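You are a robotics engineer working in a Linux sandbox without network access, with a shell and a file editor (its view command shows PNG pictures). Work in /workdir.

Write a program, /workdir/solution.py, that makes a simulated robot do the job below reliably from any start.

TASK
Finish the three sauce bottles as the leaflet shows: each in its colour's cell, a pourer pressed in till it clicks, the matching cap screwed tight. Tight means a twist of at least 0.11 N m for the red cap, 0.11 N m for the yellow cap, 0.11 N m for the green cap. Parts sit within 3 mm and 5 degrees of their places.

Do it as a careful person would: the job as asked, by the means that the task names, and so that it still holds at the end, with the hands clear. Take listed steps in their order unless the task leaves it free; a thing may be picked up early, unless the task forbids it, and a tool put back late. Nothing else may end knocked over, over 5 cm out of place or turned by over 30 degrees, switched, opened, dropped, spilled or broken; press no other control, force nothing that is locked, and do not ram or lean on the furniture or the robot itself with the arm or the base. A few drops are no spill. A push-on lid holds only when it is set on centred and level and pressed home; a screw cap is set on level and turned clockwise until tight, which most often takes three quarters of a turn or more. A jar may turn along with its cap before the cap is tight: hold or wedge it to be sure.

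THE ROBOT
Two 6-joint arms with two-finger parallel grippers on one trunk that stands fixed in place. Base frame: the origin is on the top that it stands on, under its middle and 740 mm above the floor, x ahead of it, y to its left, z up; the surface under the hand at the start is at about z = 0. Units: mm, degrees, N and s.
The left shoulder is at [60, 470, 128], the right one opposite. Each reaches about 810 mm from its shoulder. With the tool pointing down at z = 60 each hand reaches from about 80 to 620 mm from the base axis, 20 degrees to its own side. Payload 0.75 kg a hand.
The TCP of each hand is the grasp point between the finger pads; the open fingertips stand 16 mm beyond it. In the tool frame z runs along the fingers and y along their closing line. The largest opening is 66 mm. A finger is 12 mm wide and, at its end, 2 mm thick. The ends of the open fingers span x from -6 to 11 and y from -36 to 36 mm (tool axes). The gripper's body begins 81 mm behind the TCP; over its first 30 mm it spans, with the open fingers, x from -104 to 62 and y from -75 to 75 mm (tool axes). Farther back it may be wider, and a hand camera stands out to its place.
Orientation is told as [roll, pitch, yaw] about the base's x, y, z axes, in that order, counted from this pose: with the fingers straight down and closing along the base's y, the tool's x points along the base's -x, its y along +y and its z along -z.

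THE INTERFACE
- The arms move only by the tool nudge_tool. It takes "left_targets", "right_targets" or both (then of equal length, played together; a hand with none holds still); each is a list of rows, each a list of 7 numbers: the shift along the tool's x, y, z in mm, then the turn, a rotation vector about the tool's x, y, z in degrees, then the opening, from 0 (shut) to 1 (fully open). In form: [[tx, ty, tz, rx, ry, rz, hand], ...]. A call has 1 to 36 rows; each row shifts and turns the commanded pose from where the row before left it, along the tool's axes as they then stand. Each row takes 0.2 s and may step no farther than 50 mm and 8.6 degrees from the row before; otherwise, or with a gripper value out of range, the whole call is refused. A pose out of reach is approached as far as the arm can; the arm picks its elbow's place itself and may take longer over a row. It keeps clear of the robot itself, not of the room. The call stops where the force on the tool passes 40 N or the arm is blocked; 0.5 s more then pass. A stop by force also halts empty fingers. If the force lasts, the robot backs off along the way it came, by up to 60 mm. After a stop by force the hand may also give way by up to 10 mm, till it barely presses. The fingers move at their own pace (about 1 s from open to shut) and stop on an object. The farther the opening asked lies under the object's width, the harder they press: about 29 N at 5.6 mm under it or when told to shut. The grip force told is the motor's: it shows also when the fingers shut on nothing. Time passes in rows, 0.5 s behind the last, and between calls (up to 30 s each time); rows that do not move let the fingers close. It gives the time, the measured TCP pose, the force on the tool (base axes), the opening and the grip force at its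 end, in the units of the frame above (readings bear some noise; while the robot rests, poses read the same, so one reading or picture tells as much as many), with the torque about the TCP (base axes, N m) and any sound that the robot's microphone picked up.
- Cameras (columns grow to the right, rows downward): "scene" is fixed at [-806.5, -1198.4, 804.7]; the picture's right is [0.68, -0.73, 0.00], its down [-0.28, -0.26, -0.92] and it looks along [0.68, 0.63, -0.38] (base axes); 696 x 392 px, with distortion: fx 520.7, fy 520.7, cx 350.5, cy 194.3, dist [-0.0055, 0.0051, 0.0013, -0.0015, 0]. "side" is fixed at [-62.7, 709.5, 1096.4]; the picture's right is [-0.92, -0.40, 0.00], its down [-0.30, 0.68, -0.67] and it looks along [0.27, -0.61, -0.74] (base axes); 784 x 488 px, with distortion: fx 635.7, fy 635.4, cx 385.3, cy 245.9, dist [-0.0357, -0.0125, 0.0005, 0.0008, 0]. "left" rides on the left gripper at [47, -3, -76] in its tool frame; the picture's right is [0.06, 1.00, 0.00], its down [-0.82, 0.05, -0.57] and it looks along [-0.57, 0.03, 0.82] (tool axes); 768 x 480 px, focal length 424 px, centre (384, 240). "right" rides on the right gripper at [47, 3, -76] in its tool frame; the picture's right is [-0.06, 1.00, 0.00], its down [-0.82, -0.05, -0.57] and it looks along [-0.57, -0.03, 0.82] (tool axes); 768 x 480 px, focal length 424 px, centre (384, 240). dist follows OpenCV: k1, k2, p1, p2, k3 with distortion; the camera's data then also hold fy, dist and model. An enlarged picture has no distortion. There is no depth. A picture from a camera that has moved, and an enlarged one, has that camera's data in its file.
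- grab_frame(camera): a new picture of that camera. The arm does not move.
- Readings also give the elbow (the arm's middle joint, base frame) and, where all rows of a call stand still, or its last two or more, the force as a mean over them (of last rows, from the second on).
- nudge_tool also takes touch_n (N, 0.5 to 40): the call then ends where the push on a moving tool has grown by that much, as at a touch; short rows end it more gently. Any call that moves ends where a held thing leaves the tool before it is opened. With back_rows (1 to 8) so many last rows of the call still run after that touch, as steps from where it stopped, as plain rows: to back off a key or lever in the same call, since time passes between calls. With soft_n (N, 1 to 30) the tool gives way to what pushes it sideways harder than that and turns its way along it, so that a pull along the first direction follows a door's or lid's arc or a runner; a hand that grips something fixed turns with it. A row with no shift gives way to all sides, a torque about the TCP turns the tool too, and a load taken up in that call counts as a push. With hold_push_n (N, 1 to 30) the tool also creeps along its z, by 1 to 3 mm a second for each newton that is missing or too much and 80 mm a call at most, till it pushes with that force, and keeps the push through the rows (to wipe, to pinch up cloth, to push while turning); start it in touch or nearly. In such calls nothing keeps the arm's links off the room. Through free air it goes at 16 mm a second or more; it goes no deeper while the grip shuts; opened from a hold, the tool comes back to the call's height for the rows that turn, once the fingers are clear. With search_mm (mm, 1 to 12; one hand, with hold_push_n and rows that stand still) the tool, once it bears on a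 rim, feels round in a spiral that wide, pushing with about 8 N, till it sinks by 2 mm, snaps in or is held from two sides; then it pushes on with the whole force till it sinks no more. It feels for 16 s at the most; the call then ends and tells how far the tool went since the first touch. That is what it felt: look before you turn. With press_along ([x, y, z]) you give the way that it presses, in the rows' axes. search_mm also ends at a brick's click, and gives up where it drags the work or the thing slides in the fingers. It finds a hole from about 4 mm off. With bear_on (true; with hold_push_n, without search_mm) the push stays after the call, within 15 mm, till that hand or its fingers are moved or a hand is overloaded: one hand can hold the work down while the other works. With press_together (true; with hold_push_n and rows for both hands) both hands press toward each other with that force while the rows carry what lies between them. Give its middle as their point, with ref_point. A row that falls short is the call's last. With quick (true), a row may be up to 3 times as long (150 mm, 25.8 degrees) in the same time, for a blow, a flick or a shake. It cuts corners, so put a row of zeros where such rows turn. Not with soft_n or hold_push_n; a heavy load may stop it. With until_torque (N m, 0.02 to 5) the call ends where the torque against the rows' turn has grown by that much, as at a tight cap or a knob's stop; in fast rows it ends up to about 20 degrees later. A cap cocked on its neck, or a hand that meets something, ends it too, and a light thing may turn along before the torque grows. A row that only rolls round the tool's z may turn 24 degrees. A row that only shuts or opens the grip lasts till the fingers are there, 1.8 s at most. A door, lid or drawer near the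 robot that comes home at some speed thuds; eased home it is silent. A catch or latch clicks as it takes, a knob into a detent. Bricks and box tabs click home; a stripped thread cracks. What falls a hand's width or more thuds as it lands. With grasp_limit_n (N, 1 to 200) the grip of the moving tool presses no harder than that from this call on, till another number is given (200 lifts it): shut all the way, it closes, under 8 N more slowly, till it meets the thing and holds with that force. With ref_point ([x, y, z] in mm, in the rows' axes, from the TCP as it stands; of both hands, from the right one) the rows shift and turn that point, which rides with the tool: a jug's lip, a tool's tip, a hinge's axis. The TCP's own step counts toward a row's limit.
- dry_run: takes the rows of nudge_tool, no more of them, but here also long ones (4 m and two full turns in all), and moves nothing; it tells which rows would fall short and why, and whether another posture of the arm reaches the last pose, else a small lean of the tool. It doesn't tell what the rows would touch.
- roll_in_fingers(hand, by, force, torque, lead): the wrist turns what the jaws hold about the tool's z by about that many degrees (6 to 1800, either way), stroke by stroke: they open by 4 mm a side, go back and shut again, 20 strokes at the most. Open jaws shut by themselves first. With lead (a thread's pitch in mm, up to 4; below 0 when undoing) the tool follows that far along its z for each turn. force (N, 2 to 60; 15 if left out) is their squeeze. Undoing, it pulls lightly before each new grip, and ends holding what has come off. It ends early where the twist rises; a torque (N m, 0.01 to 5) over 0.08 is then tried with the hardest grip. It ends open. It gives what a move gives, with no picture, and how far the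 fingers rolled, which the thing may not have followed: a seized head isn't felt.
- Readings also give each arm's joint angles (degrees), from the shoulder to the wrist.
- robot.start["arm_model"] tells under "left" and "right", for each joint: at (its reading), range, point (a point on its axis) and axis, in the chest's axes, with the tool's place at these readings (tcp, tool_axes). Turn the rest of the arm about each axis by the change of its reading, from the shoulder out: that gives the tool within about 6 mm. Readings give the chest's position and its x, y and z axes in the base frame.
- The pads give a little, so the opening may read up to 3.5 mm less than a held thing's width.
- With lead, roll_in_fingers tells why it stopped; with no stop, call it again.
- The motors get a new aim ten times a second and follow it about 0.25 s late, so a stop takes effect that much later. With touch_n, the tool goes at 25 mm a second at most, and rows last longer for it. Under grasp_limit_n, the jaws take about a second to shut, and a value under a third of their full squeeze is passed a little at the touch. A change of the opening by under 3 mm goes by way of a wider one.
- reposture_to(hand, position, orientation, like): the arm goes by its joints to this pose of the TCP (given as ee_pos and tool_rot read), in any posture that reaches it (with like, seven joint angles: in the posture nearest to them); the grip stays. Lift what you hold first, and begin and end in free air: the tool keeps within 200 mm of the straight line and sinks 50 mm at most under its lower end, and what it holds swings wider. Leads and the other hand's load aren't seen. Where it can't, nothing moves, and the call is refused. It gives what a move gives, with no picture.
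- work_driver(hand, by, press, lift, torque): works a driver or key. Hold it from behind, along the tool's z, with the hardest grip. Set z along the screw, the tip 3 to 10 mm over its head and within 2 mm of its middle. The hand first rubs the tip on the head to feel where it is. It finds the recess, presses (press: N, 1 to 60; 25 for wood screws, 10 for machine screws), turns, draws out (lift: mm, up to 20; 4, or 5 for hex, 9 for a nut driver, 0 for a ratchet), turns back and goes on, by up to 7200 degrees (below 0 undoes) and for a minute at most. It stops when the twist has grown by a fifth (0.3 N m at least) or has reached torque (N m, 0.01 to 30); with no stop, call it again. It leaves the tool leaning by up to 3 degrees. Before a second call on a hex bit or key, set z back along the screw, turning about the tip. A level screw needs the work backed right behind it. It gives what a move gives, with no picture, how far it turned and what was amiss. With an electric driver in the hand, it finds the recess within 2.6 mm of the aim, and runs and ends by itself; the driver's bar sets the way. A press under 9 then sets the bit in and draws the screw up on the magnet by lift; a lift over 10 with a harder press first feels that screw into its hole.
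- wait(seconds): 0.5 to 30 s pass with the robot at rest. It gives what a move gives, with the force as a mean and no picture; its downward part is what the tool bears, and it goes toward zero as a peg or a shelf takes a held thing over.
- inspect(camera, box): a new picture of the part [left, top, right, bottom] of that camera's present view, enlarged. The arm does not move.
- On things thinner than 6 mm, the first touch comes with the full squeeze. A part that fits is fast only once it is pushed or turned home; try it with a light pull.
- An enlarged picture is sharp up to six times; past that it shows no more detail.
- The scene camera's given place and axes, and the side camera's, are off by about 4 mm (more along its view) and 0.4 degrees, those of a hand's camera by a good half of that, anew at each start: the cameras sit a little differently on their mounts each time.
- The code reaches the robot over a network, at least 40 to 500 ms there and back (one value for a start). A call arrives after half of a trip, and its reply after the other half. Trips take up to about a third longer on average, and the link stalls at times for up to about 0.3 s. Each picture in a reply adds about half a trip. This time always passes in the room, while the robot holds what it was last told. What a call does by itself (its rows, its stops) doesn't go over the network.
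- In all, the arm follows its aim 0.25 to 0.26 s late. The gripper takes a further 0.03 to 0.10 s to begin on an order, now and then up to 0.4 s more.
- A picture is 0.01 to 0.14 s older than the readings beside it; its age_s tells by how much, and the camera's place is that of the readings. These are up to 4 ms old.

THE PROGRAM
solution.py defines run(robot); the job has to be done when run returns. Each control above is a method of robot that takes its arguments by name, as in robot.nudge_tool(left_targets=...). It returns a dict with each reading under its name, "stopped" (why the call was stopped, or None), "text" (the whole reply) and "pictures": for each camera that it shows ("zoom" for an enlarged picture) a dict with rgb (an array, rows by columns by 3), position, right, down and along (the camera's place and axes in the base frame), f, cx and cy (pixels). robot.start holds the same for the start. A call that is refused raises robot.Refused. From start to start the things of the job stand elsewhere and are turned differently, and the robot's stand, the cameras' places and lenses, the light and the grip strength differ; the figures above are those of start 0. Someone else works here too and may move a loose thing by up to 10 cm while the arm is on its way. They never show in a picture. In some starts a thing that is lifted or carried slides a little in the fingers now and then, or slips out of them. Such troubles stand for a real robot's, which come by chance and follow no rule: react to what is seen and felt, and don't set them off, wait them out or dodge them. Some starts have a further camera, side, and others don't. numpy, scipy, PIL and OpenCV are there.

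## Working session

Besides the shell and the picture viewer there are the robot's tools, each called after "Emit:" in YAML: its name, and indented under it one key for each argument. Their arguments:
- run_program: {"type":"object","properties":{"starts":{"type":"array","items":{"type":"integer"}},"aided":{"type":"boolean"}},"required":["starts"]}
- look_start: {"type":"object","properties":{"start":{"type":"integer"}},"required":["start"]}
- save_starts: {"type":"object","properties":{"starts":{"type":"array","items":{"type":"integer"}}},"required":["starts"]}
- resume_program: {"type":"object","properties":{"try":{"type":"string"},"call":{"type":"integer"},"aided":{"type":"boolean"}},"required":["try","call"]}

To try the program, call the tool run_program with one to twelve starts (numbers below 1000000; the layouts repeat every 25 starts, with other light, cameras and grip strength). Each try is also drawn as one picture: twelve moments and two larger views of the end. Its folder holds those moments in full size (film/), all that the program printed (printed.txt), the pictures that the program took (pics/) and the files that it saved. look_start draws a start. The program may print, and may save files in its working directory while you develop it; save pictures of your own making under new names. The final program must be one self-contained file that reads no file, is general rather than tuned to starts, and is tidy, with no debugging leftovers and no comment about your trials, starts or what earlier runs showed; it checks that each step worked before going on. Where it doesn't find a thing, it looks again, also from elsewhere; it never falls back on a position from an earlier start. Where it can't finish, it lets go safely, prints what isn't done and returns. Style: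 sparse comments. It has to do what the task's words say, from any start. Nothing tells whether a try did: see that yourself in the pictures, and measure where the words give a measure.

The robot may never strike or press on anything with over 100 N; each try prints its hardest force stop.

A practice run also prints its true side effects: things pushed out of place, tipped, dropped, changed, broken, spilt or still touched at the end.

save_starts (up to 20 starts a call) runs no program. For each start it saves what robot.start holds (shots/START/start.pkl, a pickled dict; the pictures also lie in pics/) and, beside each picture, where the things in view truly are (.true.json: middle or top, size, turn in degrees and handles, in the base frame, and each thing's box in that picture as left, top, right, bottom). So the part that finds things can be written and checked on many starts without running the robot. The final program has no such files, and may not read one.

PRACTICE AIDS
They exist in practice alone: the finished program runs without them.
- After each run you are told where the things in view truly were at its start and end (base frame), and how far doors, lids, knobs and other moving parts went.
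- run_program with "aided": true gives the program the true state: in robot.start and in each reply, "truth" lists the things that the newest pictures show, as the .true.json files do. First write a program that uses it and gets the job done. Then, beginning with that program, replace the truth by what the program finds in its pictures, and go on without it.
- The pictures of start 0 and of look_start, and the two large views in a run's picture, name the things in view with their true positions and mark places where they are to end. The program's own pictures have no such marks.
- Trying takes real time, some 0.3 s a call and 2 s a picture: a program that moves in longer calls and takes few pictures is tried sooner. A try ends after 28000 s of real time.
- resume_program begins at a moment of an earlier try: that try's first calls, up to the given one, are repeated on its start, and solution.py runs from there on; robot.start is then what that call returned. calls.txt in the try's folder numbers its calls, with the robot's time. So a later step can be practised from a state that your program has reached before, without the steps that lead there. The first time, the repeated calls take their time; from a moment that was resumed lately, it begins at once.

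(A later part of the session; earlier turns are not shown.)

```bash
cd /workdir; cat src/a_geom.py src/b_view.py src/c_arm.py
```

```text
"""Finishes three sauce bottles: bottles into the caddy, pourers pressed in, caps screwed tight."""
import collections
import functools
import itertools
import re

import cv2
import numpy as np
from scipy import ndimage
from scipy.spatial.transform import Rotation

RAD = np.pi / 180
UP = np.array([0., 0., 1.])
DOWN = np.diag([-1., 1., -1.])
WOOD, RED, YELLOW, GREEN, PALE, DARK, BLUE, HIDDEN = range(8)
COLOURS = {RED: 'red', YELLOW: 'yellow', GREEN: 'green'}


class Trouble(Exception):
    """A step did not go as it should."""


# ---------------------------------------------------------------- geometry

def norm(v):
    return float(np.linalg.norm(v))


def unit(v):
    v = np.asarray(v, float)
    return v / max(norm(v), 1e-9)


def skew(v):
    return np.array([[0, -v[2], v[1]], [v[2], 0, -v[0]], [-v[1], v[0], 0.]])


def cross(a, b):
    return skew(a) @ b


def turn(v):
    """Rotation matrix of a rotation vector in degrees."""
    return cv2.Rodrigues(np.asarray(v, float) * RAD)[0]


def turn_of(R):
    return Rotation.from_matrix(R).as_rotvec(degrees=True)


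def rx(a):
    return turn([a, 0, 0])


def ry(a):
    return turn([0, a, 0])


def rz(a):
    return turn([0, 0, a])


def wrap(a, period=360):
    return (a + period / 2) % period - period / 2


def heading(v):
    return float(np.degrees(np.arctan2(v[1], v[0])))


def angle(a, b):
    return float(np.degrees(np.arccos(np.clip(unit(a) @ unit(b), -1, 1))))


def swing(a, b):
    """The smallest rotation that takes direction a to direction b."""
    axis = cross(unit(a), unit(b))
    if norm(axis) < 1e-9:
        axis = cross(a, [.6, .8, 0.01])
    return turn(unit(axis) * angle(a, b))


def pose(p=(0, 0, 0), R=None):
    T = np.eye(4)
    T[:3, 3] = p
    if R is not None:
        T[:3, :3] = R
    return T


def inv(T):
    return pose(-T[:3, :3].T @ T[:3, 3], T[:3, :3].T)


def apply(T, points):
    return np.asarray(points, float) @ T[:3, :3].T + T[:3, 3]


def shifted(T, d):
    return pose(T[:3, 3] + d, T[:3, :3])


def about(point, R):
    return pose(point - R @ point, R)


def moved(T, x):
    """T shifted by x[:3] and turned by x[3:] about its own origin, both in base axes."""
    return pose(T[:3, 3] + x[:3], turn(x[3:6]) @ T[:3, :3])


def gap(A, B):
    """The x for which moved(A, x) is B."""
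    return np.r_[B[:3, 3] - A[:3, 3], turn_of(B[:3, :3] @ A[:3, :3].T)]


def carry(origin, point):
    """Maps a small motion about origin to the same motion about point."""
    M = np.eye(6)
    M[:3, 3:] = -skew(point - origin) * RAD
    return M


def on_table(T):
    return pose(T[:3, 3] * [1, 1, 0], rz(heading(T[:3, 0])))


def ring(radius, z, n=32):
    a = np.arange(n) * 2 * np.pi / n
    return np.c_[radius * np.cos(a), radius * np.sin(a), np.full(n, float(z))]


def grid(xs, ys, zs):
    return np.array(list(itertools.product(xs, ys, zs)), float)


# ---------------------------------------------------------------- pictures

def tones(rgb):
    """Red against green, green against blue, brightest and dimmest channel; overexposure is made up for."""
    r, g, b = np.moveaxis(rgb, -1, 0)
    g = g + 45 * np.clip((g - 247) / 7, 0, 1)
    r = r + np.maximum(1.25 * g - r, 0) * np.clip((r - 247) / 7, 0, 1)
    return (np.log((r + 4) / (g + 4)), np.log((g + 11) / (b + 11)),
            np.maximum(np.maximum(r, g), b), np.minimum(np.minimum(r, g), b))


def classify(rgb):
    """Gives each pixel a colour class."""
    u, v, top, _ = tones(cv2.GaussianBlur(rgb, (0, 0), .8))
    labels = np.full(u.shape, WOOD, np.uint8)
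    labels[u + v < .58] = PALE
    labels[(u > .68) & (u > v + .2)] = RED
    labels[(v > .68) & (v > u + .38)] = YELLOW
    labels[(u < .08) & (v > u + .35) & (v > .2)] = GREEN
    labels[(u < 0) & (v < -.1)] = BLUE
    labels[(top < 62) & (labels != GREEN) & (labels != RED) | (top < 25)] = DARK
    return labels


def likeness(rgb, colours):
    """How well each row of pixels suits its class, from 0 to 1."""
    u, v, top, low = tones(rgb)
    suits = [np.minimum((.85 - np.log((top + 10) / (low + 10))) / .4, (top - 35) / 40),
             np.minimum(u - .55, u - v - .05) / .25,
             np.minimum(np.minimum(v - .5, v - u - .2), 2 * u + .2) / .3,
             np.minimum(.28 - u, v - u - .2) / .3]
    return np.clip(np.select([colours[:, None] == c for c in (PALE, RED, YELLOW, GREEN)], suits), 0, 1)


def sample(image, xy, nearest=False):
    xy = np.clip(xy, -9999, 9999).astype(np.float32)
    if nearest:
        return cv2.remap(image, xy, None, cv2.INTER_NEAREST, borderValue=HIDDEN)
    return cv2.remap(image, xy, None, cv2.INTER_LINEAR, borderMode=cv2.BORDER_REPLICATE)


def camera_pose(picture):
    axes = np.c_[picture['right'], picture['down'], picture['along']]
    return pose(picture['position'], Rotation.from_matrix(axes).as_matrix())


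# One finger as the hand camera sees it; y counts outward from its pad.
FINGER_OUTLINE = np.array([(9, 0, 15.7), (-1.4, 0, 15.7), (-22.5, 5.3, -49), (0, 70, -62), (29.5, 70, -47),
                           (29.5, 18, -47), (19, 27, -38), (9, 1.5, 15.7)])


class View:
    """One picture of a hand camera, with the readings that place it."""

    def __init__(self, picture, arm):
        self.arm, self.opening = arm, arm.opening
        self.rgb, self.f = picture['rgb'], picture['f']
        self.centre = np.array([picture['cx'], picture['cy']]) - .5
        self.told, self.joints = camera_pose(picture), arm.joint_axes(arm.q)
        self.place()
        self.sort_pixels()
        self.over_caddy = None

    def place(self):
        self.T = self.arm.corrected(self.told @ inv(self.arm.mount), self.joints) @ self.arm.mount

    @property
    def tool(self):
        return self.T @ inv(self.arm.mount) @ self.arm.fingers

    def sort_pixels(self):
        self.labels = classify(self.rgb.astype(np.float32))
        for side in (-1, 1):
            self.hide(self.project(apply(self.tool, (FINGER_OUTLINE + [0, self.opening / 2, 0]) * [1, side, 1])))

    def hide(self, polygon):
        polygon = [polygon.round().astype(np.int32)]
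        cv2.fillPoly(self.labels, polygon, HIDDEN)
        cv2.polylines(self.labels, polygon, True, HIDDEN, 5)

    def project(self, points, T=None):
        T = self.T if T is None else T
        d = (points - T[:3, 3]) @ T[:3, :3]
        return d[..., :2] / np.maximum(d[..., 2:], 1.) * self.f + self.centre

    def rays(self, xy):
        xy = np.atleast_2d(xy)
        return np.c_[(xy - self.centre) / self.f, np.ones(len(xy))] @ self.T[:3, :3].T

    def on_level(self, xy, z):
        d = self.rays(xy)
        return self.T[:3, 3] + d * ((z - self.T[2, 3]) / np.minimum(d[:, 2], -1e-3))[:, None]

    def labels_at(self, points, T=None):
        xy = self.project(points, T)
        return sample(self.labels, xy.reshape(-1, xy.shape[-2], 2), True).reshape(xy.shape[:-1])

    def normals(self, points, along, out, T=None):
        """The pixels of points on edges, and the edges' normals there, pointing the way of out."""
        xy = self.project(points, T)
        along = self.project(points + along * .5, T) - xy
        normals = np.c_[along[:, 1], -along[:, 0]] / (np.linalg.norm(along, axis=1)[:, None] + 1e-9)
        return xy, normals * np.sign(((self.project(points + out * .5, T) - xy) * normals).sum(1))[:, None]

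    def slopes(self, points, normals, origin, T=None):
        """How far points move along picture normals for a small motion about origin."""
        T = self.T if T is None else T
        d = (points - T[:3, 3]) @ T[:3, :3]
        g = np.c_[normals, -(normals * d[:, :2]).sum(1) / d[:, 2]] * (self.f / d[:, 2:]) @ T[:3, :3].T
        return np.c_[g, np.cross(points - origin, g) * RAD]

    def edges(self, xy, normals, inside, outside, reach):
        """Finds along each normal where an inside class gives way to an outside one (bit masks)."""
        steps = np.arange(-reach - 4, reach + 5.)
        bits = 1 << sample(self.labels, xy[:, None] + normals[:, None] * steps[:, None], True).astype(int)
        a, b = (bits & inside[:, None] > 0) * 1., (bits & outside[:, None] > 0) * 1.
        n = 2 * reach + 1
        score = sum(a[:, k:k + n] + b[:, k + 6:k + 6 + n] for k in range(3))
        score += .1 * (a[:, 3:3 + n] - a[:, 5:5 + n]) - .2 * abs(steps[4:-4]) / reach
        return score.max(1) > 4.5, self.sharpen(xy, normals, steps[4 + score.argmax(1)])

    def borders(self, xy, normals, colours, reach, plain):
        """Finds along each normal where a part's colour ends; plain is the weight of any other step in colour."""
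        steps = np.arange(-reach - 3, reach + 4.)
        line = sample(self.rgb, xy[:, None] + normals[:, None] * steps[:, None]).astype(np.float32)
        line = (line[:, 1:] + line[:, :-1]) / 2
        like, level = likeness(line, colours), np.log(line + 25)
        score = like[:, :-5] - like[:, 5:]
        score += plain * np.minimum(np.linalg.norm(level[:, 1:-4] - level[:, 4:-1], axis=2) / .5, 1)
        best = (score + .3 * (like[:, 2:-3] - like[:, 3:-2]) - .15 * abs(steps[3:-3]) / reach).argmax(1)
        return score[np.arange(len(xy)), best] > .35, self.sharpen(xy, normals, steps[3 + best])

    def sharpen(self, xy, normals, coarse):
        fine = np.arange(-3, 3.01, .25)
        line = sample(self.rgb, xy[:, None] + normals[:, None] * (coarse[:, None] + fine)[..., None]).astype(float)
        first, last = line[:, :3].mean(1), line[:, -3:].mean(1)
        step = first - last
        share = ((line - last[:, None]) * step[:, None]).sum(2) / ((step ** 2).sum(1)[:, None] + 1)
        return coarse - 3.125 + np.clip(share, 0, 1).sum(1) * .25

    def behind(self, caddy, points):
        """Which points the caddy's top hides."""
        eye = self.T[:3, 3]
        d = points - eye
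        crossing = (eye - caddy[:3, 3] + d * (CADDY_TOP - eye[2]) / np.minimum(d[..., 2:], -1)) @ caddy[:3, :2]
        return (points[..., 2] < CADDY_TOP + 1) & (abs(crossing) < CADDY_HALF + 2).all(-1)


def find_fingers(views):
    """Where the fingers stand in the frame that the camera is taken to ride in."""
    view, grey = views[0], np.log(np.mean([v.rgb.mean(2) for v in views], 0).astype(np.float32) + 20)
    camera, shift = view.arm.mount, np.zeros(3)
    lines = [(0, 1, .2, .8, (0, -1, 0)), (7, 6, .02, .3, (1, 0, 0)), (1, 2, .03, .2, (0, -1, 0))]
    points, along, out = [], [], []
    for side, (i, j, t0, t1, away) in itertools.product((-1, 1), lines):
        a, b = (FINGER_OUTLINE[[i, j]] + [0, FULL_OPEN / 2, 0]) * [1, side, 1]
        for t in np.linspace(t0, t1, 12):
            points.append(a + t * (b - a))
            along.append(unit(b - a))
            out.append(np.multiply(away, [1, side, 1]))
    for reach in (24, 16, 8, 4, 3):
        P = points + shift
        xy, normals = view.normals(P, np.array(along), np.array(out), camera)
        steps = np.arange(-reach, reach + .1, .25)
        line = sample(grey, xy[:, None] + normals[:, None] * steps[:, None])
        off = steps[ndimage.gaussian_filter1d(line, 3, 1, order=1).argmax(1)]
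        A, x = view.slopes(P, normals, P, camera)[:, :3], np.zeros(3)
        for _ in range(8):
            w = 1 / (1 + ((off - A @ x) / (.2 * reach)) ** 2)
            x = np.linalg.solve(A.T @ (A * w[:, None]) + np.eye(3), A.T @ (w * off))
        shift += x
    return pose(shift) if (abs(off - A @ x) < 1.5).mean() > .6 else np.eye(4)


# ---------------------------------------------------------------- the caddy

CELL_X = {RED: -76., YELLOW: 0., GREEN: 76.}
CADDY_HALF, CADDY_TOP, MARK_Z, MARK_Y = np.array([116., 44.]), 46., 46.6, 34.5


def rectangle_edges(centre, half, counts):
    points, normals = [], []
    for k, sign in itertools.product((0, 1), (-1, 1)):
        for t in np.linspace(-1, 1, counts[1 - k] + 2)[1:-1]:
            p, n = np.array(centre, float), np.zeros(3)
            p[k] += sign * half[k]
            p[1 - k] += t * half[1 - k]
            n[k] = sign
            points.append(p)
            normals.append(n)
    return np.array(points), np.array(normals)


def caddy_edges():
    parts = [(*rectangle_edges((x, y, MARK_Z), (18, 5.5), (9, 3)), colour)
             for colour, x in CELL_X.items() for y in (-MARK_Y, MARK_Y)]
    parts.append((*rectangle_edges((0, 0, CADDY_TOP), CADDY_HALF, (24, 12)), PALE))
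    return (np.concatenate([p[0] for p in parts]), np.concatenate([p[1] for p in parts]),
            np.concatenate([np.full(len(p[0]), p[2]) for p in parts]))


EDGE_AT, EDGE_OUT, EDGE_CLASS = caddy_edges()
CADDY_SPOTS = EDGE_AT - 3 * EDGE_OUT


def fit_caddy(view, camera, reaches):
    """Refines the camera's pose in the caddy's frame on the edges of the marks and of the top."""
    mark = EDGE_CLASS != PALE
    start, bias, origin = camera, np.zeros(2), np.array([0, 0, CADDY_TOP])
    weak = np.diag(1 / np.array([40., 40, 40, 10, 10, 10, .3, .4]) ** 2)
    for reach in reaches:
        xy, normals = view.normals(EDGE_AT, np.cross(UP, EDGE_OUT), EDGE_OUT, camera)
        ok, off = view.edges(xy, normals, 1 << EDGE_CLASS, np.where(mark, 1 << PALE, 1 << WOOD), reach)
        ok &= mark | (((camera[:3, 3] - EDGE_AT) * EDGE_OUT).sum(1) < 0)
        if (ok & mark).sum() < 12:
            return None
        A = np.c_[view.slopes(EDGE_AT, normals, origin, camera), mark, ~mark][ok]
        drift = np.r_[gap(pose(origin), inv(camera @ inv(start)) @ pose(origin)), bias]
        y = off[ok] - A[:, 6:] @ bias
        x = np.zeros(8)
        for _ in range(6):
            w = 1 / (1 + ((y - A @ x) / (.2 * reach)) ** 2) / .7 ** 2
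            H = A.T @ (A * w[:, None])
            x = np.linalg.solve(H + weak, A.T @ (w * y) - weak @ drift)
        camera = inv(moved(pose(origin), x) @ pose(-origin)) @ camera
        bias = bias + x[6:]
    info = H[:6, :6] - H[:6, 6:] @ np.linalg.solve(H[6:, 6:] + weak[6:, 6:], H[6:, :6])
    good = abs(y - A @ x) < 1
    rows = np.bincount(EDGE_AT[ok][good & mark[ok], 1] > 0, minlength=2)
    return dict(camera=camera, info=info, count=good.sum(), fair=rows.sum() >= 24 and good.mean() > .7,
                whole=rows.sum() >= 60 and rows.min() >= 16 and good.mean() > .8)


def spot_caddy(view):
    """Looks for the caddy anywhere in a picture; gives the fit, or None."""
    blobs = []
    for colour in COLOURS:
        n, _, stats, centres = cv2.connectedComponentsWithStats((view.labels == colour).astype(np.uint8))
        for k in range(1, n):
            p = view.on_level(centres[k], MARK_Z)[0]
            d = p - view.T[:3, 3]
            area = stats[k, 4] * (d @ view.T[:3, 2]) ** 3 / view.f ** 2 / abs(d[2])
            if 150 < area < 750 and norm(d) < 600:
                blobs.append((colour, p))
    guesses = []
    for (c1, p1), (c2, p2) in itertools.combinations(blobs, 2):
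        for y1, y2 in itertools.product((-MARK_Y, MARK_Y), repeat=2):
            a, b = np.array([CELL_X[c1], y1, MARK_Z]), np.array([CELL_X[c2], y2, MARK_Z])
            scale = norm(p2 - p1) / max(norm(b - a), 1)
            if not .8 < scale < 1.25:
                continue
            R = rz(heading(p2 - p1) - heading(b - a))
            camera = inv(pose(p1 - R @ a, R)) @ view.T
            camera[:3, 3] = a + (camera[:3, 3] - a) / scale
            hits = view.labels_at(CADDY_SPOTS, camera) == EDGE_CLASS
            guesses.append((hits[EDGE_CLASS != PALE].sum() + .3 * hits[EDGE_CLASS == PALE].sum(), camera))
    best = None
    for _, camera in sorted(guesses, key=lambda g: -g[0])[:4]:
        fit = fit_caddy(view, camera, (16, 12, 8, 4, 2, 2))
        if fit and fit['whole'] and (not best or fit['count'] > best['count']):
            T = view.T @ inv(fit['camera'])
            if angle(T[:3, 2], UP) < 12 and abs(fit['camera'][2, 3] - view.T[2, 3]) < 35:
                best = fit
    return best


# ---------------------------------------------------------------- the arms

UPPER, FOREARM, WRIST = np.array([60., 0, 300]), 300., 199.7
FLANGE = np.array([[0, 0, 1.], [0, 1, 0], [-1, 0, 0]])
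FULL_REACH, SPARE, FULL_OPEN, TIP = norm(UPPER) + FOREARM, 12., 66., 15.7
# Spread of an arm's errors: joint zeros, tool offset, base offset, sag of shoulder, elbow and wrist.
ERROR_SPREAD = np.array([1, 1, 1, 3, 2, 2, 4, 3, 4, .5, .5, 2, 3, 3, 2, .3, .3, .3, .4, .4, .5])


class Kinematics:
    """The joints of one arm and the errors of its readings."""

    def __init__(self, side, start):
        self.side, self.sign = side, -1 if side == 'left' else 1
        model = start['arm_model'][side]
        self.shoulder = np.array(model['point'][1], float) + np.round(start['chest position'])
        self.signs = np.array([self.sign, 1, 1, self.sign, 1, self.sign])
        limits = np.sort(np.delete(model['range'], 2, 0) * self.signs[:, None], axis=1)
        self.limits = np.clip(limits, np.c_[[-120, -180, 14, -115, 12, -180]], np.c_[[120, 180, 162, 115, 180, 180]])
        self.errors = np.zeros(len(ERROR_SPREAD))
        self.fingers = np.eye(4)

    def joint_axes(self, q):
        """A point on each joint's axis, its direction, and the pose of the tool."""
        waist = rz(q[0])
        upper = waist @ ry(q[1])
        elbow = self.shoulder + upper @ UPPER
        fore = upper @ ry(q[2] - 90)
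        wrist = elbow + fore[:, 0] * FOREARM
        rolled = fore @ rx(q[3])
        hand = rolled @ ry(q[4]) @ rx(q[5])
        points = np.array([self.shoulder, self.shoulder, elbow, wrist, wrist, wrist])
        axes = np.array([UP, waist[:, 1], waist[:, 1], fore[:, 0], rolled[:, 1], hand[:, 0]])
        return points, axes, pose(wrist + hand[:, 0] * WRIST, hand @ FLANGE)

    def solve(self, T):
        """Joint angles for poses as the readings tell them, and how much reach is left over."""
        d = T[..., :3, 3] - T[..., :3, 2] * WRIST - self.shoulder
        reach, upper, lean = np.linalg.norm(d, axis=-1), norm(UPPER), np.arctan2(UPPER[0], UPPER[2])
        span = np.clip(reach, 50, FULL_REACH - .01)
        waist = np.arctan2(d[..., 1], d[..., 0])
        shoulder = (np.arccos(d[..., 2] / reach) - lean
                    - np.arccos((upper ** 2 + span ** 2 - FOREARM ** 2) / (2 * upper * span)))
        elbow = np.pi + lean - np.arccos((upper ** 2 + FOREARM ** 2 - span ** 2) / (2 * upper * FOREARM))
        c, s, cp, sp = np.cos(waist), np.sin(waist), np.sin(shoulder + elbow), -np.cos(shoulder + elbow)
        fore = np.stack([c * cp, s * cp, -sp, -s, c, 0 * c, c * sp, s * sp, cp], -1).reshape(*c.shape, 3, 3)
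        M = fore @ T[..., :3, :3] @ FLANGE.T
        wrist = (np.arctan2(M[..., 1, 0], -M[..., 2, 0]), np.arccos(np.clip(M[..., 0, 0], -1, 1)),
                 np.arctan2(M[..., 0, 1], M[..., 0, 2]))
        return np.stack([waist, shoulder, elbow, *wrist], -1) / RAD, FULL_REACH - reach

    def levers(self, joints):
        """How far gravity reaches out from shoulder, elbow and wrist, relative to a usual posture."""
        points, axes, T = joints
        d = T[:3, 3] - points[[1, 2, 4]]
        return (d[:, 0] * axes[[1, 2, 4], 1] - d[:, 1] * axes[[1, 2, 4], 0]) / [300, 300, 200] - [1.5, .9, 0]

    def corrected(self, told, joints):
        """Where the hand really is when the readings give the pose told."""
        e, (points, axes, _) = self.errors, joints
        offsets = e[:6].copy()
        offsets[[1, 2, 4]] += e[18:] * self.levers(joints)
        T = told @ pose(e[6:9], turn(e[9:12]))
        for j in range(5, -1, -1):
            T = about(points[j], turn(axes[j] * offsets[j])) @ T
        return shifted(about(self.shoulder, turn(e[15:18])) @ T, e[12:15])

    def jacobian(self, joints, point):
        points, axes, _ = joints
        return np.c_[np.cross(axes, point - points) * RAD, axes].T

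    def error_slopes(self, joints, point):
        J, T = self.jacobian(joints, point), joints[2]
        return np.c_[J, carry(T[:3, 3], point) @ np.kron(np.eye(2), T[:3, :3]), carry(self.shoulder, point),
                     J[:, [1, 2, 4]] * self.levers(joints)]

    def tool_at(self, q):
        joints = self.joint_axes(q)
        return self.corrected(joints[2], joints) @ self.fingers

    def rough_joints(self, T):
        """Like solve, for true poses of the fingers; the sag is left out."""
        e = self.errors
        base = shifted(about(self.shoulder, turn(e[15:18])), e[12:15])
        q, spare = self.solve(inv(base) @ T @ inv(pose(e[6:9], turn(e[9:12])) @ self.fingers))
        return q - e[:6], spare

    def leeway(self, q):
        """How far the joints are from their limits."""
        return np.minimum(q - self.limits[:, 0], self.limits[:, 1] - q).min(-1)

    def joints_for(self, T, margin=2., spare=25.):
        """The joint readings at which the fingers really stand at T; None if too near a limit or the full reach."""
        q, left = self.rough_joints(T)
        if left < spare:
            return None
        q[[1, 2, 4]] -= self.errors[18:] * self.levers(self.joint_axes(q))
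        return q if self.leeway(q) > margin else None


class Calibration:
    """Estimates both arms' errors and the caddy's pose from all sightings of the caddy."""
    FLOOR = np.diag([.25, .25, .25, .06, .06, .06]) ** 2

    def __init__(self, arms):
        self.arms, self.sightings, self.places, self.guesses = arms, [], [], []

    @property
    def caddy(self):
        x, y, yaw = self.places[-1]
        return pose([x, y, 0], rz(yaw))

    def new_place(self, T, doubt=500.):
        """From now on the caddy stands within about doubt of T."""
        if self.places and (not self.sightings or self.sightings[-1][-1] < len(self.places) - 1):
            self.places.pop()
            doubt = max(doubt, self.guesses.pop()[1][0])
        self.places.append(np.array([T[0, 3], T[1, 3], heading(T[:3, 0])]))
        self.guesses.append((self.places[-1], np.array([doubt, doubt, doubt / 2])))

    def doubt(self, arm, joints, caddy):
        """The covariance of where an arm's camera will see the caddy."""
        n, i = len(ERROR_SPREAD), self.arms.index(arm)
        A = np.zeros((6, len(self.covariance)))
        A[:, i * n:i * n + n] = arm.error_slopes(joints, caddy[:3, 3] + UP * CADDY_TOP)
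        A[[0, 1, 5], [-3, -2, -1]] = -1
        return A @ self.covariance @ A.T

    def gain(self, arm, q):
        """How much a sighting at these joint angles would tell."""
        return np.linalg.slogdet(self.doubt(arm, arm.joint_axes(q), self.caddy) + 4 * self.FLOOR)[1]

    def weigh(self, view, fit, anywhere=False):
        """How surprising a sighting is, and the camera's likeliest pose in the caddy's frame."""
        caddy = on_table(view.T @ inv(fit['camera'])) if anywhere else self.caddy
        top, axes, expected = pose(UP * CADDY_TOP), np.kron(np.eye(2), caddy[:3, :3]), inv(caddy) @ view.T
        r = gap(top, expected @ inv(fit['camera']) @ top)
        doubt = axes.T @ self.doubt(view.arm, view.joints, caddy) @ axes + 16 * self.FLOOR
        doubt += anywhere * np.diag([400, 400, 0, 0, 0, 100])
        pull = np.linalg.solve(np.eye(6) + fit['info'] @ doubt, fit['info'] @ r)
        return r @ pull, top @ inv(moved(top, doubt @ pull)) @ expected

    def add(self, view, fit):
        info = fit['info'] @ np.linalg.inv(np.eye(6) + self.FLOOR @ fit['info'])
        self.sightings.append((view.arm, view.told, view.joints, fit['camera'], (info + info.T) / 2,
                               len(self.places) - 1))
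        for _ in range(3 if len(self.sightings) < 20 else 1):
            self.step()

    def step(self):
        n = len(ERROR_SPREAD)
        guesses, doubts = zip(*self.guesses)
        H = np.diag(1 / np.r_[ERROR_SPREAD, ERROR_SPREAD, np.ravel(doubts)] ** 2)
        b = -H @ np.r_[self.arms[0].errors, self.arms[1].errors, np.ravel(self.places) - np.ravel(guesses)]
        top = pose([0, 0, CADDY_TOP])
        for arm, told, joints, camera, info, k in self.sightings:
            x, y, yaw = self.places[k]
            caddy = pose([x, y, 0], rz(yaw)) @ top
            seen = arm.corrected(told @ inv(arm.mount), joints) @ arm.mount @ inv(camera) @ top
            local = np.kron(np.eye(2), rz(-yaw))
            r = local @ gap(seen, caddy)
            A = np.zeros((6, len(b)))
            i = self.arms.index(arm) * n
            A[:, i:i + n] = local @ arm.error_slopes(joints, caddy[:3, 3])
            A[:, 2 * n + 3 * k:2 * n + 3 * k + 3] = -local[:, [0, 1, 5]]
            w = info / (1 + r @ info @ r / 40) if len(self.sightings) > 14 else info
            H += A.T @ w @ A
            b += A.T @ w @ r
        self.covariance = np.linalg.inv(H)
        x = self.covariance @ b
        for i, arm in enumerate(self.arms):
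            arm.errors = arm.errors + x[i * n:i * n + n]
        self.places = [p + x[2 * n + 3 * k:2 * n + 3 * k + 3] for k, p in enumerate(self.places)]
```

```bash
cd /workdir; cat src/d_move.py src/e_parts.py src/f_room.py
```

```text
class Arm(Kinematics):
    """Moves one arm. Each joint sticks within a band about its command; load tells where in it, -1 to 1."""

    def __init__(self, side, rig, start):
        super().__init__(side, start)
        self.rig, self.bias, self.grip, self.load = rig, np.zeros(3), 1., np.zeros(6)
        self.held, self.hold, self.width = None, None, 0
        self.read(start)
        self.command = self.told.copy()
        camera = camera_pose(start['pictures'][side])
        self.mount = pose([46.95, 2.7 * self.sign, -75.6], self.told[:3, :3].T @ camera[:3, :3])

    def read(self, reply):
        R = Rotation.from_euler('xyz', reply[self.side + '_tool_rot'], degrees=True).as_matrix() @ DOWN
        self.told = pose(reply[self.side + '_ee_pos'] - self.bias, R)
        self.q = self.solve(self.told)[0]
        self.opening = reply[self.side + '_finger_gap']
        self.force = np.array(reply.get(self.side + '_mean force', reply[self.side + '_force']), float)
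        self.twist = -float(R[:, 2] @ reply[self.side + '_ft_torque'])

    @property
    def tool(self):
        return self.corrected(self.told, self.joint_axes(self.q)) @ self.fingers

    @property
    def aim(self):
        return self.q + wrap(self.solve(self.command)[0] - self.q)

    @property
    def tip(self):
        """In the tool's frame, the foot of what it holds, or else the fingers' ends."""
        return self.hold[:3, 3] if self.held else UP * TIP

    def reach(self, T, most=10., margin=2.):
        """Like joints_for, but the tool leans about its tip towards the shoulder where that brings T within reach."""
        axis = unit(cross(UP, self.shoulder - T[:3, 3]))
        leans = (about(apply(T, self.tip), turn(axis * lean)) @ T for lean in np.arange(0, most, .3))
        return self.joints_for(next((T for T in leans if self.rough_joints(T)[1] >= SPARE), T), margin, SPARE)

    def slack(self, q):
        """Half the width of each joint's band."""
        reach = norm((self.joint_axes(q)[2][:3, 3] - self.shoulder)[:2])
        return np.array([.13, .5 + reach / 750, .4, .1, .2, .07])

    def look(self):
        view = View(self.rig.robot.grab_frame(camera=self.side)['pictures'][self.side], self)
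        step = .3 * (self.told[:3, 3] - (view.told @ inv(self.mount))[:3, 3])
        self.bias = self.bias + step
        self.told, self.command = shifted(self.told, -step), shifted(self.command, -step)
        self.q = self.solve(self.told)[0]
        return view

    def send(self, aims, grip=None, rest=0, **options):
        """Leads the command through poses, one row each unless the step is too long."""
        self.grip = self.grip if grip is None else float(np.clip(grip / FULL_OPEN, 0, 1))
        path = [self.command]
        for aim in aims:
            first, d = path[-1], gap(path[-1], aim)
            n = int(max(norm(d[:3]) // 48, norm(d[3:]) // 8.4)) + 1
            path += [moved(first, d * (k + 1) / n) for k in range(n)]
        path += path[-1:] * rest
        while True:
            steps = [inv(a) @ b for a, b in zip(path[:36], path[1:37])]
            rows = [[*D[:3, 3].tolist(), *turn_of(D[:3, :3]).tolist(), self.grip] for D in steps]
            reply = self.rig.call('nudge_tool', **{self.side + '_targets': rows}, **options)
            path = path[len(rows):]
            self.command = self.told.copy() if reply['stopped'] else path[0]
            if reply['stopped']:
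                self.load[:] = 0
            if self.held and not self.grip and self.opening < self.held.shape.width - 5:
                self.held.lose(self.tool[:3, 3])
                self.held = None
                raise Trouble('it slipped out of the fingers')
            if reply['stopped'] or len(path) == 1:
                return reply

    def relax(self):
        """Takes the command back to where the arm is, so that it stops pressing."""
        self.send([self.told], rest=1)
        self.load[:] = 0

    def roll(self, by, step, lead=0., **options):
        """Turns the wrist, advancing by lead for each full turn."""
        turns = np.linspace(0, by, int(abs(by) / step) + 2)[1:]
        return self.send([self.command @ pose(UP * lead * a / 360, rz(a)) for a in turns], **options)

    def play(self, aims, **options):
        """Leads the command through joint angles."""
        slack, last = self.slack(aims[-1]), self.aim
        for aim in aims:
            self.load, last = np.clip(self.load + (aim - last) / slack, -1, 1), aim
        return self.send([self.joint_axes(aim)[2] for aim in aims], **options)

    def follow(self, qs, **options):
        """Goes through joint angles, a row each, taking up the slack where a joint turns back."""
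        middle = self.aim - self.q - self.load * self.slack(self.q)
        load, last, aims = self.load, self.q, []
        for q in qs:
            slack = self.slack(q)
            load, last = np.clip(load + 3 * (q - last) / slack, -1, 1), q
            aims.append(q + middle + load * slack)
        return self.play(aims, **options)

    def swing_to(self, qs, step=40., **options):
        """Goes through free air, straight in joint space to each of qs."""
        lag = self.load * self.slack(self.q)
        if abs(self.aim - self.q - lag).max() > 1.6:
            self.command = self.joint_axes(self.q + lag)[2]
        path = [self.q]
        for q in qs:
            first = path[-1]
            tips = [self.joint_axes(first + (q - first) * t)[2] for t in np.linspace(0, 1, 7)]
            n = int(sum(max(norm(d[:3]) / step, norm(d[3:]) / 7.5) for d in map(gap, tips, tips[1:]))) + 1
            path += [first + (q - first) * (k + 1) / n for k in range(n)]
        return self.follow(path[1:], **options)

    def line(self, T, step=10., **options):
        """Goes straight to T, or as far as the arm reaches."""
        first = self.tool
        d = gap(first, T)
        n = int(max(norm(d[:3]) / step, norm(d[3:]) / 6)) + 1
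        qs = [self.reach(moved(first, d * (k + 1) / n), margin=1) for k in range(n)]
        qs = np.array([q for q in qs if q is not None] or [self.q])
        qs[:, 1] = np.clip(qs[:, 1], *sorted([self.q[1], qs[-1, 1]]))
        return self.follow(qs, **options)

    def settle(self, T, across, along=1.5, way=-UP):
        """Repeats a short run-up to T, with every joint turning one way, till the tip is about that near its place."""
        goal = self.reach(T, margin=1)
        if goal is None:
            raise Trouble('out of reach')
        T = self.tool_at(goal)
        for k, ease in enumerate([1, 1, 1, 1.2, 1.4, 1.6, 1.8, 2.1, 2.5, 3]):
            miss = (apply(T, self.tip) - apply(self.tool, self.tip)) / ease
            if norm(cross(miss, way)) < across and abs(miss @ way) < along and norm(gap(self.tool, T)[3:]) < 1.2 * ease:
                return
            joints, slack = self.joint_axes(goal), self.slack(goal)
            rate = np.linalg.solve(self.jacobian(joints, joints[2][:3, 3]), np.r_[way, 0, 0, 0])
            sense = np.where(rate < -.01, -1., 1.)
            sense[1] = 1
            end = self.aim + (goal - self.q) * (1 if k < 2 else .7) + (sense - self.load) * slack
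            back = sense * np.maximum(2.4 * slack + .3, np.minimum(6 * abs(rate), 2))
            self.play([end - back * share for share in (1, 1, .6, .3, .12, .03, 0)])
        raise Trouble('the hand does not come to rest where it should')


# ---------------------------------------------------------------- the parts

def lathe(*profile):
    return np.concatenate([ring(r, z) for r, z in profile])


def rounded_box(half, corner, *levels):
    rim = ring(1, 0, 16) @ rz(11.25).T
    return np.concatenate([rim * corner + np.sign(rim) * (half - corner) + UP * z for z in levels])


class Shape:
    """A kind of part, z up from its foot.

    pieces: convex, with their colours (None: the part's own); solids, balls: its bulk at rest and in the hand;
    width, opening: of the fingers on it and before; grips: how far they pass its axis, and how low they reach;
    slant: how far from its axis the hand may come when fitting it; rests: tilts at which it can be let go;
    level: the height of its foot when fitted; entry: how far above that it is still free;
    sure: the share of its edges that must show for it to count as seen.
    """

    def __init__(self, name, height, radius, pieces, solids, balls, width, opening, grips, slant, rests, level,
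                 entry, sure):
        self.name, self.height, self.radius, self.pieces, self.solids = name, height, radius, pieces, solids
        self.width, self.opening, self.grips, self.slant = width, opening, grips, slant
        self.rests, self.level, self.entry, self.sure = rests, level, entry, sure
        self.middle, self.points = UP * height / 2, np.concatenate([points for points, _ in pieces])
        self.balls = np.array([(0, 0, z, r) for z, r in balls], float)

    def solids_at(self, T):
        return [(T @ pose(UP * z), half) for z, half in self.solids]


BOTTLE = Shape('bottle', 112., 21., [(rounded_box(20.8, 3, 1, 80), None), (lathe((10.7, 97), (10.7, 112)), PALE)],
               solids=[(44, (21, 21, 44)), (100, (11.5, 12))], balls=[(20, 29), (45, 29), (70, 29), (103, 14)],
               width=42, opening=60, grips=[(14, 53)], slant=25, rests=(0, 90), level=12.3, entry=42, sure=.36)
POURER = Shape('pourer', 24., 10.2, [(lathe((6, 0), (7.3, 1.5), (7.3, 9)), PALE), (lathe((10.2, 9), (10.2, 11)), PALE),
                                     (lathe((6.5, 11), (6.5, 21.5), (4, 24)), PALE)],
               solids=[(12, (7, 12)), (10, (10.2, 1))], balls=[(11, 12)],
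               width=13, opening=27, grips=[(6, 11.8), (3.5, 11.8)],
               slant=25, rests=(0, 6, 12, 69), level=115.3, entry=16, sure=.45)
CAP = Shape('cap', 35., 15.5, [(lathe((15.3, 0), (15.3, 33), (14, 35)), None)],
            solids=[(17.5, (15.5, 17.5))], balls=[(13, 18), (22, 18)],
            width=31, opening=47, grips=[(12, 7), (8, 13)],
            slant=5, rests=(0, 7, 14, 90), level=108.8, entry=33, sure=.45)
ORDER = [BOTTLE, POURER, CAP]


class Part:
    """A loose part has its pose in the base frame, one in the caddy its seat in the caddy's."""

    def __init__(self, room, shape, cell):
        self.room, self.shape, self.cell, self.colour = room, shape, cell, PALE if shape is POURER else cell
        self.loose, self.seat, self.lost_at, self.done, self.rounds = None, None, None, False, 0

    def lose(self, near):
        self.loose, self.seat, self.lost_at, self.done = None, None, near, False

    @property
    def T(self):
        return self.loose if self.seat is None else self.room.caddy @ self.seat

    @property
    def centre(self):
        return apply(self.T, self.shape.middle)

    @property
    def beneath(self):
        """The finished parts under it, from the bottle up."""
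        return [part for shape in ORDER[:ORDER.index(self.shape)] for part in self.room.parts
                if part.shape is shape and part.cell == self.cell and part.done]

    @property
    def home(self):
        """Where it belongs, in the caddy's frame."""
        x, y = CELL_X[self.cell], 0
        for part in self.beneath:
            x, y, _ = apply(part.seat, UP * part.shape.height)
        return pose([x, y, self.shape.level])

    def __str__(self):
        return f'{self.shape.name} of the {COLOURS[self.cell]} cell'


LABEL_AT, LABEL_OUT = rectangle_edges((0, 56.7, 21.2), (16.2, 12.4), (8, 5))
FACES = [rz(90 * k) @ np.array([[0, 0, 1.], [1, 0, 0], [0, 1, 0]]) for k in range(4)]


def label_edges(view, T):
    """Like outline, for the white fields on those faces of a bottle that are turned to the camera."""
    for face in FACES:
        F = T @ pose(R=face)
        P = apply(F, LABEL_AT)
        if unit(view.T[:3, 3] - P.mean(0)) @ F[:3, 2] > .2:
            out = LABEL_OUT @ F[:3, :3].T
            yield P, *view.normals(P, out @ skew(F[:3, 2]), out), np.full(len(P), PALE)


def outline(view, shape, colour, T):
    """Points of a part's silhouette: their places, pixels, normals and colours."""
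    hulls, found = [], []
    for points, own in shape.pieces:
        P = apply(T, points)
        if ((P - view.T[:3, 3]) @ view.T[:3, 2]).min() < 15:
            return None
        xy = view.project(P)
        k = cv2.convexHull(xy.astype(np.float32), returnPoints=False)[:, 0]
        k = np.append(k, k[0])
        sides = xy[k[1:]] - xy[k[:-1]]
        lengths = np.hypot(*sides.T) + 1e-9
        normals = sides[:, ::-1] * [1, -1] / lengths[:, None]
        marks = np.append(0, np.cumsum(lengths))
        n = int(min(max(marks[-1] / 5, 14), 70))
        at = (np.arange(n) + .5) * marks[-1] / n
        i = np.searchsorted(marks, at) - 1
        P = P[k[i]] + ((at - marks[i]) / lengths[i])[:, None] * (P[k[i + 1]] - P[k[i]])
        hulls.append((normals, (normals * xy[k[:-1]]).sum(1)))
        found.append((P, view.project(P), normals[i], np.full(n, colour if own is None else own)))
    for j, (P, xy, normals, colours) in enumerate(found):
        free = np.ones(len(P), bool)
        for i, (n, c) in enumerate(hulls):
            if i != j:
                free &= ((xy + 2 * normals) @ n.T - c).max(1) > 0
        found[j] = P[free], xy[free], normals[free], colours[free]
    if shape is BOTTLE:
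        found += label_edges(view, T)
    return [np.concatenate(column) for column in zip(*found)]


def fit_part(views, part, T, spread, reaches, plain=0., play=.7, swell=.3):
    """Refines a part's pose on its edges.

    spread tells how far the pose may be off (mm and degrees, along the last three columns' axes if it is a matrix);
    all views but the last may be off by play, and all edges by swell (pixels).
    The share tells how many of the edges were found in their places.
    """
    middle, n = pose(part.shape.middle), len(views)
    start = T = T @ middle
    weak = np.diag(np.r_[np.zeros(6), 1 / swell ** 2, np.full(2 * n - 2, 1 / play ** 2), 400, 400])
    weak[:6, :6] = np.diag(1 / np.square(spread)) if np.ndim(spread) == 1 else np.linalg.inv(spread @ spread.T)
    extra = np.zeros(2 * n + 1)
    for reach in reaches:
        rows, shown = [], np.zeros(n)
        for k, view in enumerate(views):
            edge = outline(view, part.shape, part.colour, T @ inv(middle))
            if edge is None:
                continue
            P, xy, normals, colours = edge
            scale = view.f / norm(T[:3, 3] - view.T[:3, 3])
            pixels = int(min(max(reach * scale, 2), 30))
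            A = np.zeros((len(P), 2 * n + 10))
            A[:, :6], A[:, 6], A[:, 7 + 2 * k:9 + 2 * k] = view.slopes(P, normals, T[:3, 3]), 1, normals * scale
            xy = xy + normals * (A[:, 6:-3] @ extra)[:, None]
            ok, A[:, -3] = view.borders(xy, normals, colours, pixels, plain)
            A[:, -2:] = max(.25 * pixels, .6), k
            clear = (sample(view.labels, xy + normals * [[[4]], [[-4]]], True) != HIDDEN).all(0)
            clear &= ~view.behind(part.room.caddy, P)
            shown[k] = clear.sum()
            rows.append(A[ok & clear])
        if sum(map(len, rows)) < 10:
            return None
        A = np.concatenate(rows)
        A, (y, width, owner), x = A[:, :-3], A[:, -3:].T, np.zeros(2 * n + 7)
        drift = np.r_[gap(start, T), extra]
        for _ in range(5):
            w = 1 / (1 + ((y - A @ x) / width) ** 2) / (1 + width)
            H = A.T @ (A * w[:, None]) + weak
            x = np.linalg.solve(H, A.T @ (w * y) - weak @ drift)
        T, extra = moved(T, x), extra + x[6:]
    counts = np.bincount(owner.astype(int), np.exp(-((y - A @ x) / 1.2) ** 2), n)
    return dict(T=T @ inv(middle), share=counts.sum() / (shown.sum() + 10), last=counts[-1] / (shown[-1] + 5))


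# On top of a part (a bottle's rim, the hole in a pourer): radii of bright circles, of dark ones, and the least contrast.
CIRCLES = {BOTTLE: ((8.8, 9.5, 10.2), (7.7, 11.4), .08), POURER: ((2.1, 2.9), (.5, 1), .3)}


def find_top(views, shape, T, heights=(0,)):
    """Shifts an upright part's pose till the circles on its top show best; the share tells how far round they do."""
    *circles, least = CIRCLES[shape]
    images, best = [np.log(view.rgb.min(2) + np.float32(25)) for view in views], np.zeros(3)
    for spots in (grid(*[np.arange(-4, 4.1, .5)] * 2, heights), grid(*[np.arange(-.6, .61, .15)] * 2, [0])):
        spots = spots + best
        bright, dark = [np.mean([[sample(image, view.project(apply(T, spots[:, None] + ring(r, shape.height, 24))))
                                  for view, image in zip(views, images)] for r in radii], 0) for radii in circles]
        k = np.tanh((bright - dark) / .8).mean((0, 2)).argmax()
        best = spots[k]
    return dict(T=T @ pose(best), share=float(np.median((bright[:, k] - dark[:, k] > least).mean(1))))


# ---------------------------------------------------------------- the room

def finger_points():
    levels = [-57, -48, -38, -29, -21, -14, -7, 0, 6, 11, 16]
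    sections = zip(levels, np.interp(levels, [-50, -38, -20, 0, 16], [-28, -22, -15, -7, -1.5]),
                   np.interp(levels, [-50, -38, -20, 0, 16], [28, 22, 17, 12, 9]),
                   np.interp(levels, [-48, -40, -20, 0, 16], [45, 27, 18, 9, 2]))
    return np.array([(x, y, z, 0) for z, a, b, thick in sections for x in (a, (a + b) / 2, b) for y in (0, thick)])


FINGER = finger_points()
# Balls (x, y, z, radius) that cover the rail, the two cameras and the wrist.
PALM = np.array([(x, y, -88, 22) for x in (-23, 17) for y in (-63, -32, 0, 32, 63)] +
                [(51, -12, -82, 18), (51, 12, -82, 18), (-96, 0, -116, 33), (-62, 0, -116, 33)] +
                [(0, 0, z, 46) for z in (-130, -165, -200)], float)
LEAFLET_LEAN, CLOTH_TOP = 26., 50.


def hand_balls(opening):
    finger = FINGER + [0, opening / 2, 0, 0]
    return np.concatenate([finger, finger * [1, -1, 1, 1], PALM])


def solid_distance(points, solids):
    """Signed distance to the nearest of boxes (pose, three half sizes) and cylinders (pose, radius, half height)."""
    frames = np.array([T for T, _ in solids])
    halves = np.array([half if len(half) == 3 else (half[0], np.inf, half[1]) for _, half in solids])
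    axes = frames[:, :3, :3].transpose(2, 0, 1)
    x, y, z = abs(axes @ points.reshape(-1, 3).T - (axes * frames[:, :3, 3]).sum(2, keepdims=True))
    x = np.where(np.isinf(halves[:, 1:2]), np.sqrt(x * x + y * y), x)
    x, y, z = x - halves[:, :1], y - halves[:, 1:2], z - halves[:, 2:]
    outside = np.sqrt(np.maximum(x, 0) ** 2 + np.maximum(y, 0) ** 2 + np.maximum(z, 0) ** 2)
    return (outside + np.minimum(np.maximum(np.maximum(x, y), z), 0)).min(0).reshape(points.shape[:-1])


class Room:
    """What is known to stand on the table."""

    def __init__(self):
        self.caddy, self.leaflet, self.cloth, self.seen, self.boards = None, None, None, None, []
        self.parts = [Part(self, shape, cell) for shape in (CAP, BOTTLE, POURER) for cell in COLOURS]

    def solids(self, skip=()):
        """The leaflet's frame has its origin amid its foot line and x pointing away from the robot."""
        foot, width = (pose([465, 0, 0]), 370) if self.leaflet is None else (self.leaflet, 214)
        found = [(pose(), (58, 75)), (pose(), (38, 130)), (pose([-10, 0, 0]), (28, 700)),
                 (foot @ pose(R=ry(LEAFLET_LEAN)) @ pose([60, 0, 130]), (64, width, 172))]
        found += [(pose([55, y, 0]), half) for y in (-470, 470) for half in ((110, 25), (75, 170))] + self.boards
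        if self.caddy is not None:
            found.append((self.caddy @ pose(UP * CADDY_TOP / 2), (*CADDY_HALF, CADDY_TOP / 2)))
        for part in self.parts:
            if part.T is not None and part not in skip:
                found += part.shape.solids_at(part.T)
        return found

    def distance(self, points, skip=(), cloth=False):
        """From each point to the nearest thing other than the table; a cloth counts as 8 mm away at the least."""
        d = solid_distance(points, self.solids(skip))
        if cloth and self.cloth is not None:
            d = np.minimum(d, np.maximum(map_at(self.cloth, points), points[..., 2] - CLOTH_TOP) + 8)
        return d

    def clearance(self, arm, qs, opening=None, skip=()):
        """How near hand, forearm and load come to anything at each set of joint angles.

        With an opening given the hand is at work: then its load, and the table under its fingers, don't count.
        """
        balls = hand_balls(opening or arm.opening)
        if arm.held and not opening:
            load = arm.held.shape.balls
            balls = np.r_[balls, np.c_[apply(arm.hold, load[:, :3]), load[:, 3]]]
        points = []
        for q in qs:
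            joints = arm.joint_axes(q)
            forearm = np.linspace(joints[0][2], joints[0][3], 6)[1:5]
            points.append(np.r_[apply(arm.corrected(joints[2], joints) @ arm.fingers, balls[:, :3]), forearm])
        points, radii = np.array(points), np.r_[balls[:, 3], np.full(4, 40)]
        height = np.where(bool(opening) & (radii == 0), np.inf, points[..., 2])
        return (np.minimum(self.distance(points, (*skip, arm.held), True), height) - radii).min(1)

    def leeway(self, arm, qs):
        """By how much a way through joint angles keeps its distance; less is asked of it near its ends."""
        path = [qs[0]]
        for a, b in zip(qs, qs[1:]):
            n = int(abs((b - a) / [2.5, 2.5, 3, 7, 7, 12]).max()) + 1
            path += [a + (b - a) * (k + 1) / n for k in range(n)]
        tips = np.array([arm.joint_axes(q)[2][:3, 3] for q in path])
        d = self.clearance(arm, path)
        asked = np.minimum(d[0] + .15 * np.linalg.norm(tips - tips[0], axis=1),
                           d[-1] + .15 * np.linalg.norm(tips - tips[-1], axis=1))
        return (d - np.minimum(asked, 24) + 2).min()

    def route(self, arm, goal):
        """Joint angles that lead to goal by the lowest clear way, or None."""
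        best = -10, None
        for first, last in ((0, 0), (0, 50), (50, 0), (50, 50), (110, 0), (0, 110), (110, 110), (180, 60),
                            (60, 180), (180, 180), (260, 260)):
            vias = [raised(arm, arm.q, first), raised(arm, goal, last), goal]
            vias = [q for q in vias if q is not None]
            leeway = self.leeway(arm, [arm.q] + vias)
            if leeway >= 0:
                return vias
            best = max(best, (leeway, vias), key=lambda pair: pair[0])
        return best[1]


def raised(arm, q, height):
    """Joint angles with the hand that much higher, drawn in as far as it must be."""
    T = arm.tool_at(q)
    inward = unit((arm.shoulder - T[:3, 3]) * [1, 1, 0])
    for back in (0, .15, .3, .5, .8) if height else ():
        q = arm.joints_for(shifted(T, (UP + inward * back) * height))
        if q is not None:
            return q
    return None


ATTITUDES = [rz(yaw) @ ry(-tilt) @ rx(roll) @ DOWN for yaw in range(-150, 151, 30)
             for tilt in (-15, 0, 18) for roll in (-20, 0, 20)]
SIGHT = unit([-.4, 0, .92])


def outlooks(arm, point, distance):
    """The reachable postures that show a point from that far, each with its line of sight."""
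    facing = rz(heading(point - arm.shoulder))
    for R in ATTITUDES:
        R = facing @ R
        q = arm.joints_for(pose(point - R @ (SIGHT * distance + arm.mount[:3, 3]), R), 6)
        if q is not None:
            yield q, R @ SIGHT


def travel(a, b):
    return abs((a - b) * [1, 1, 1, .6, .6, .4]).max()
```

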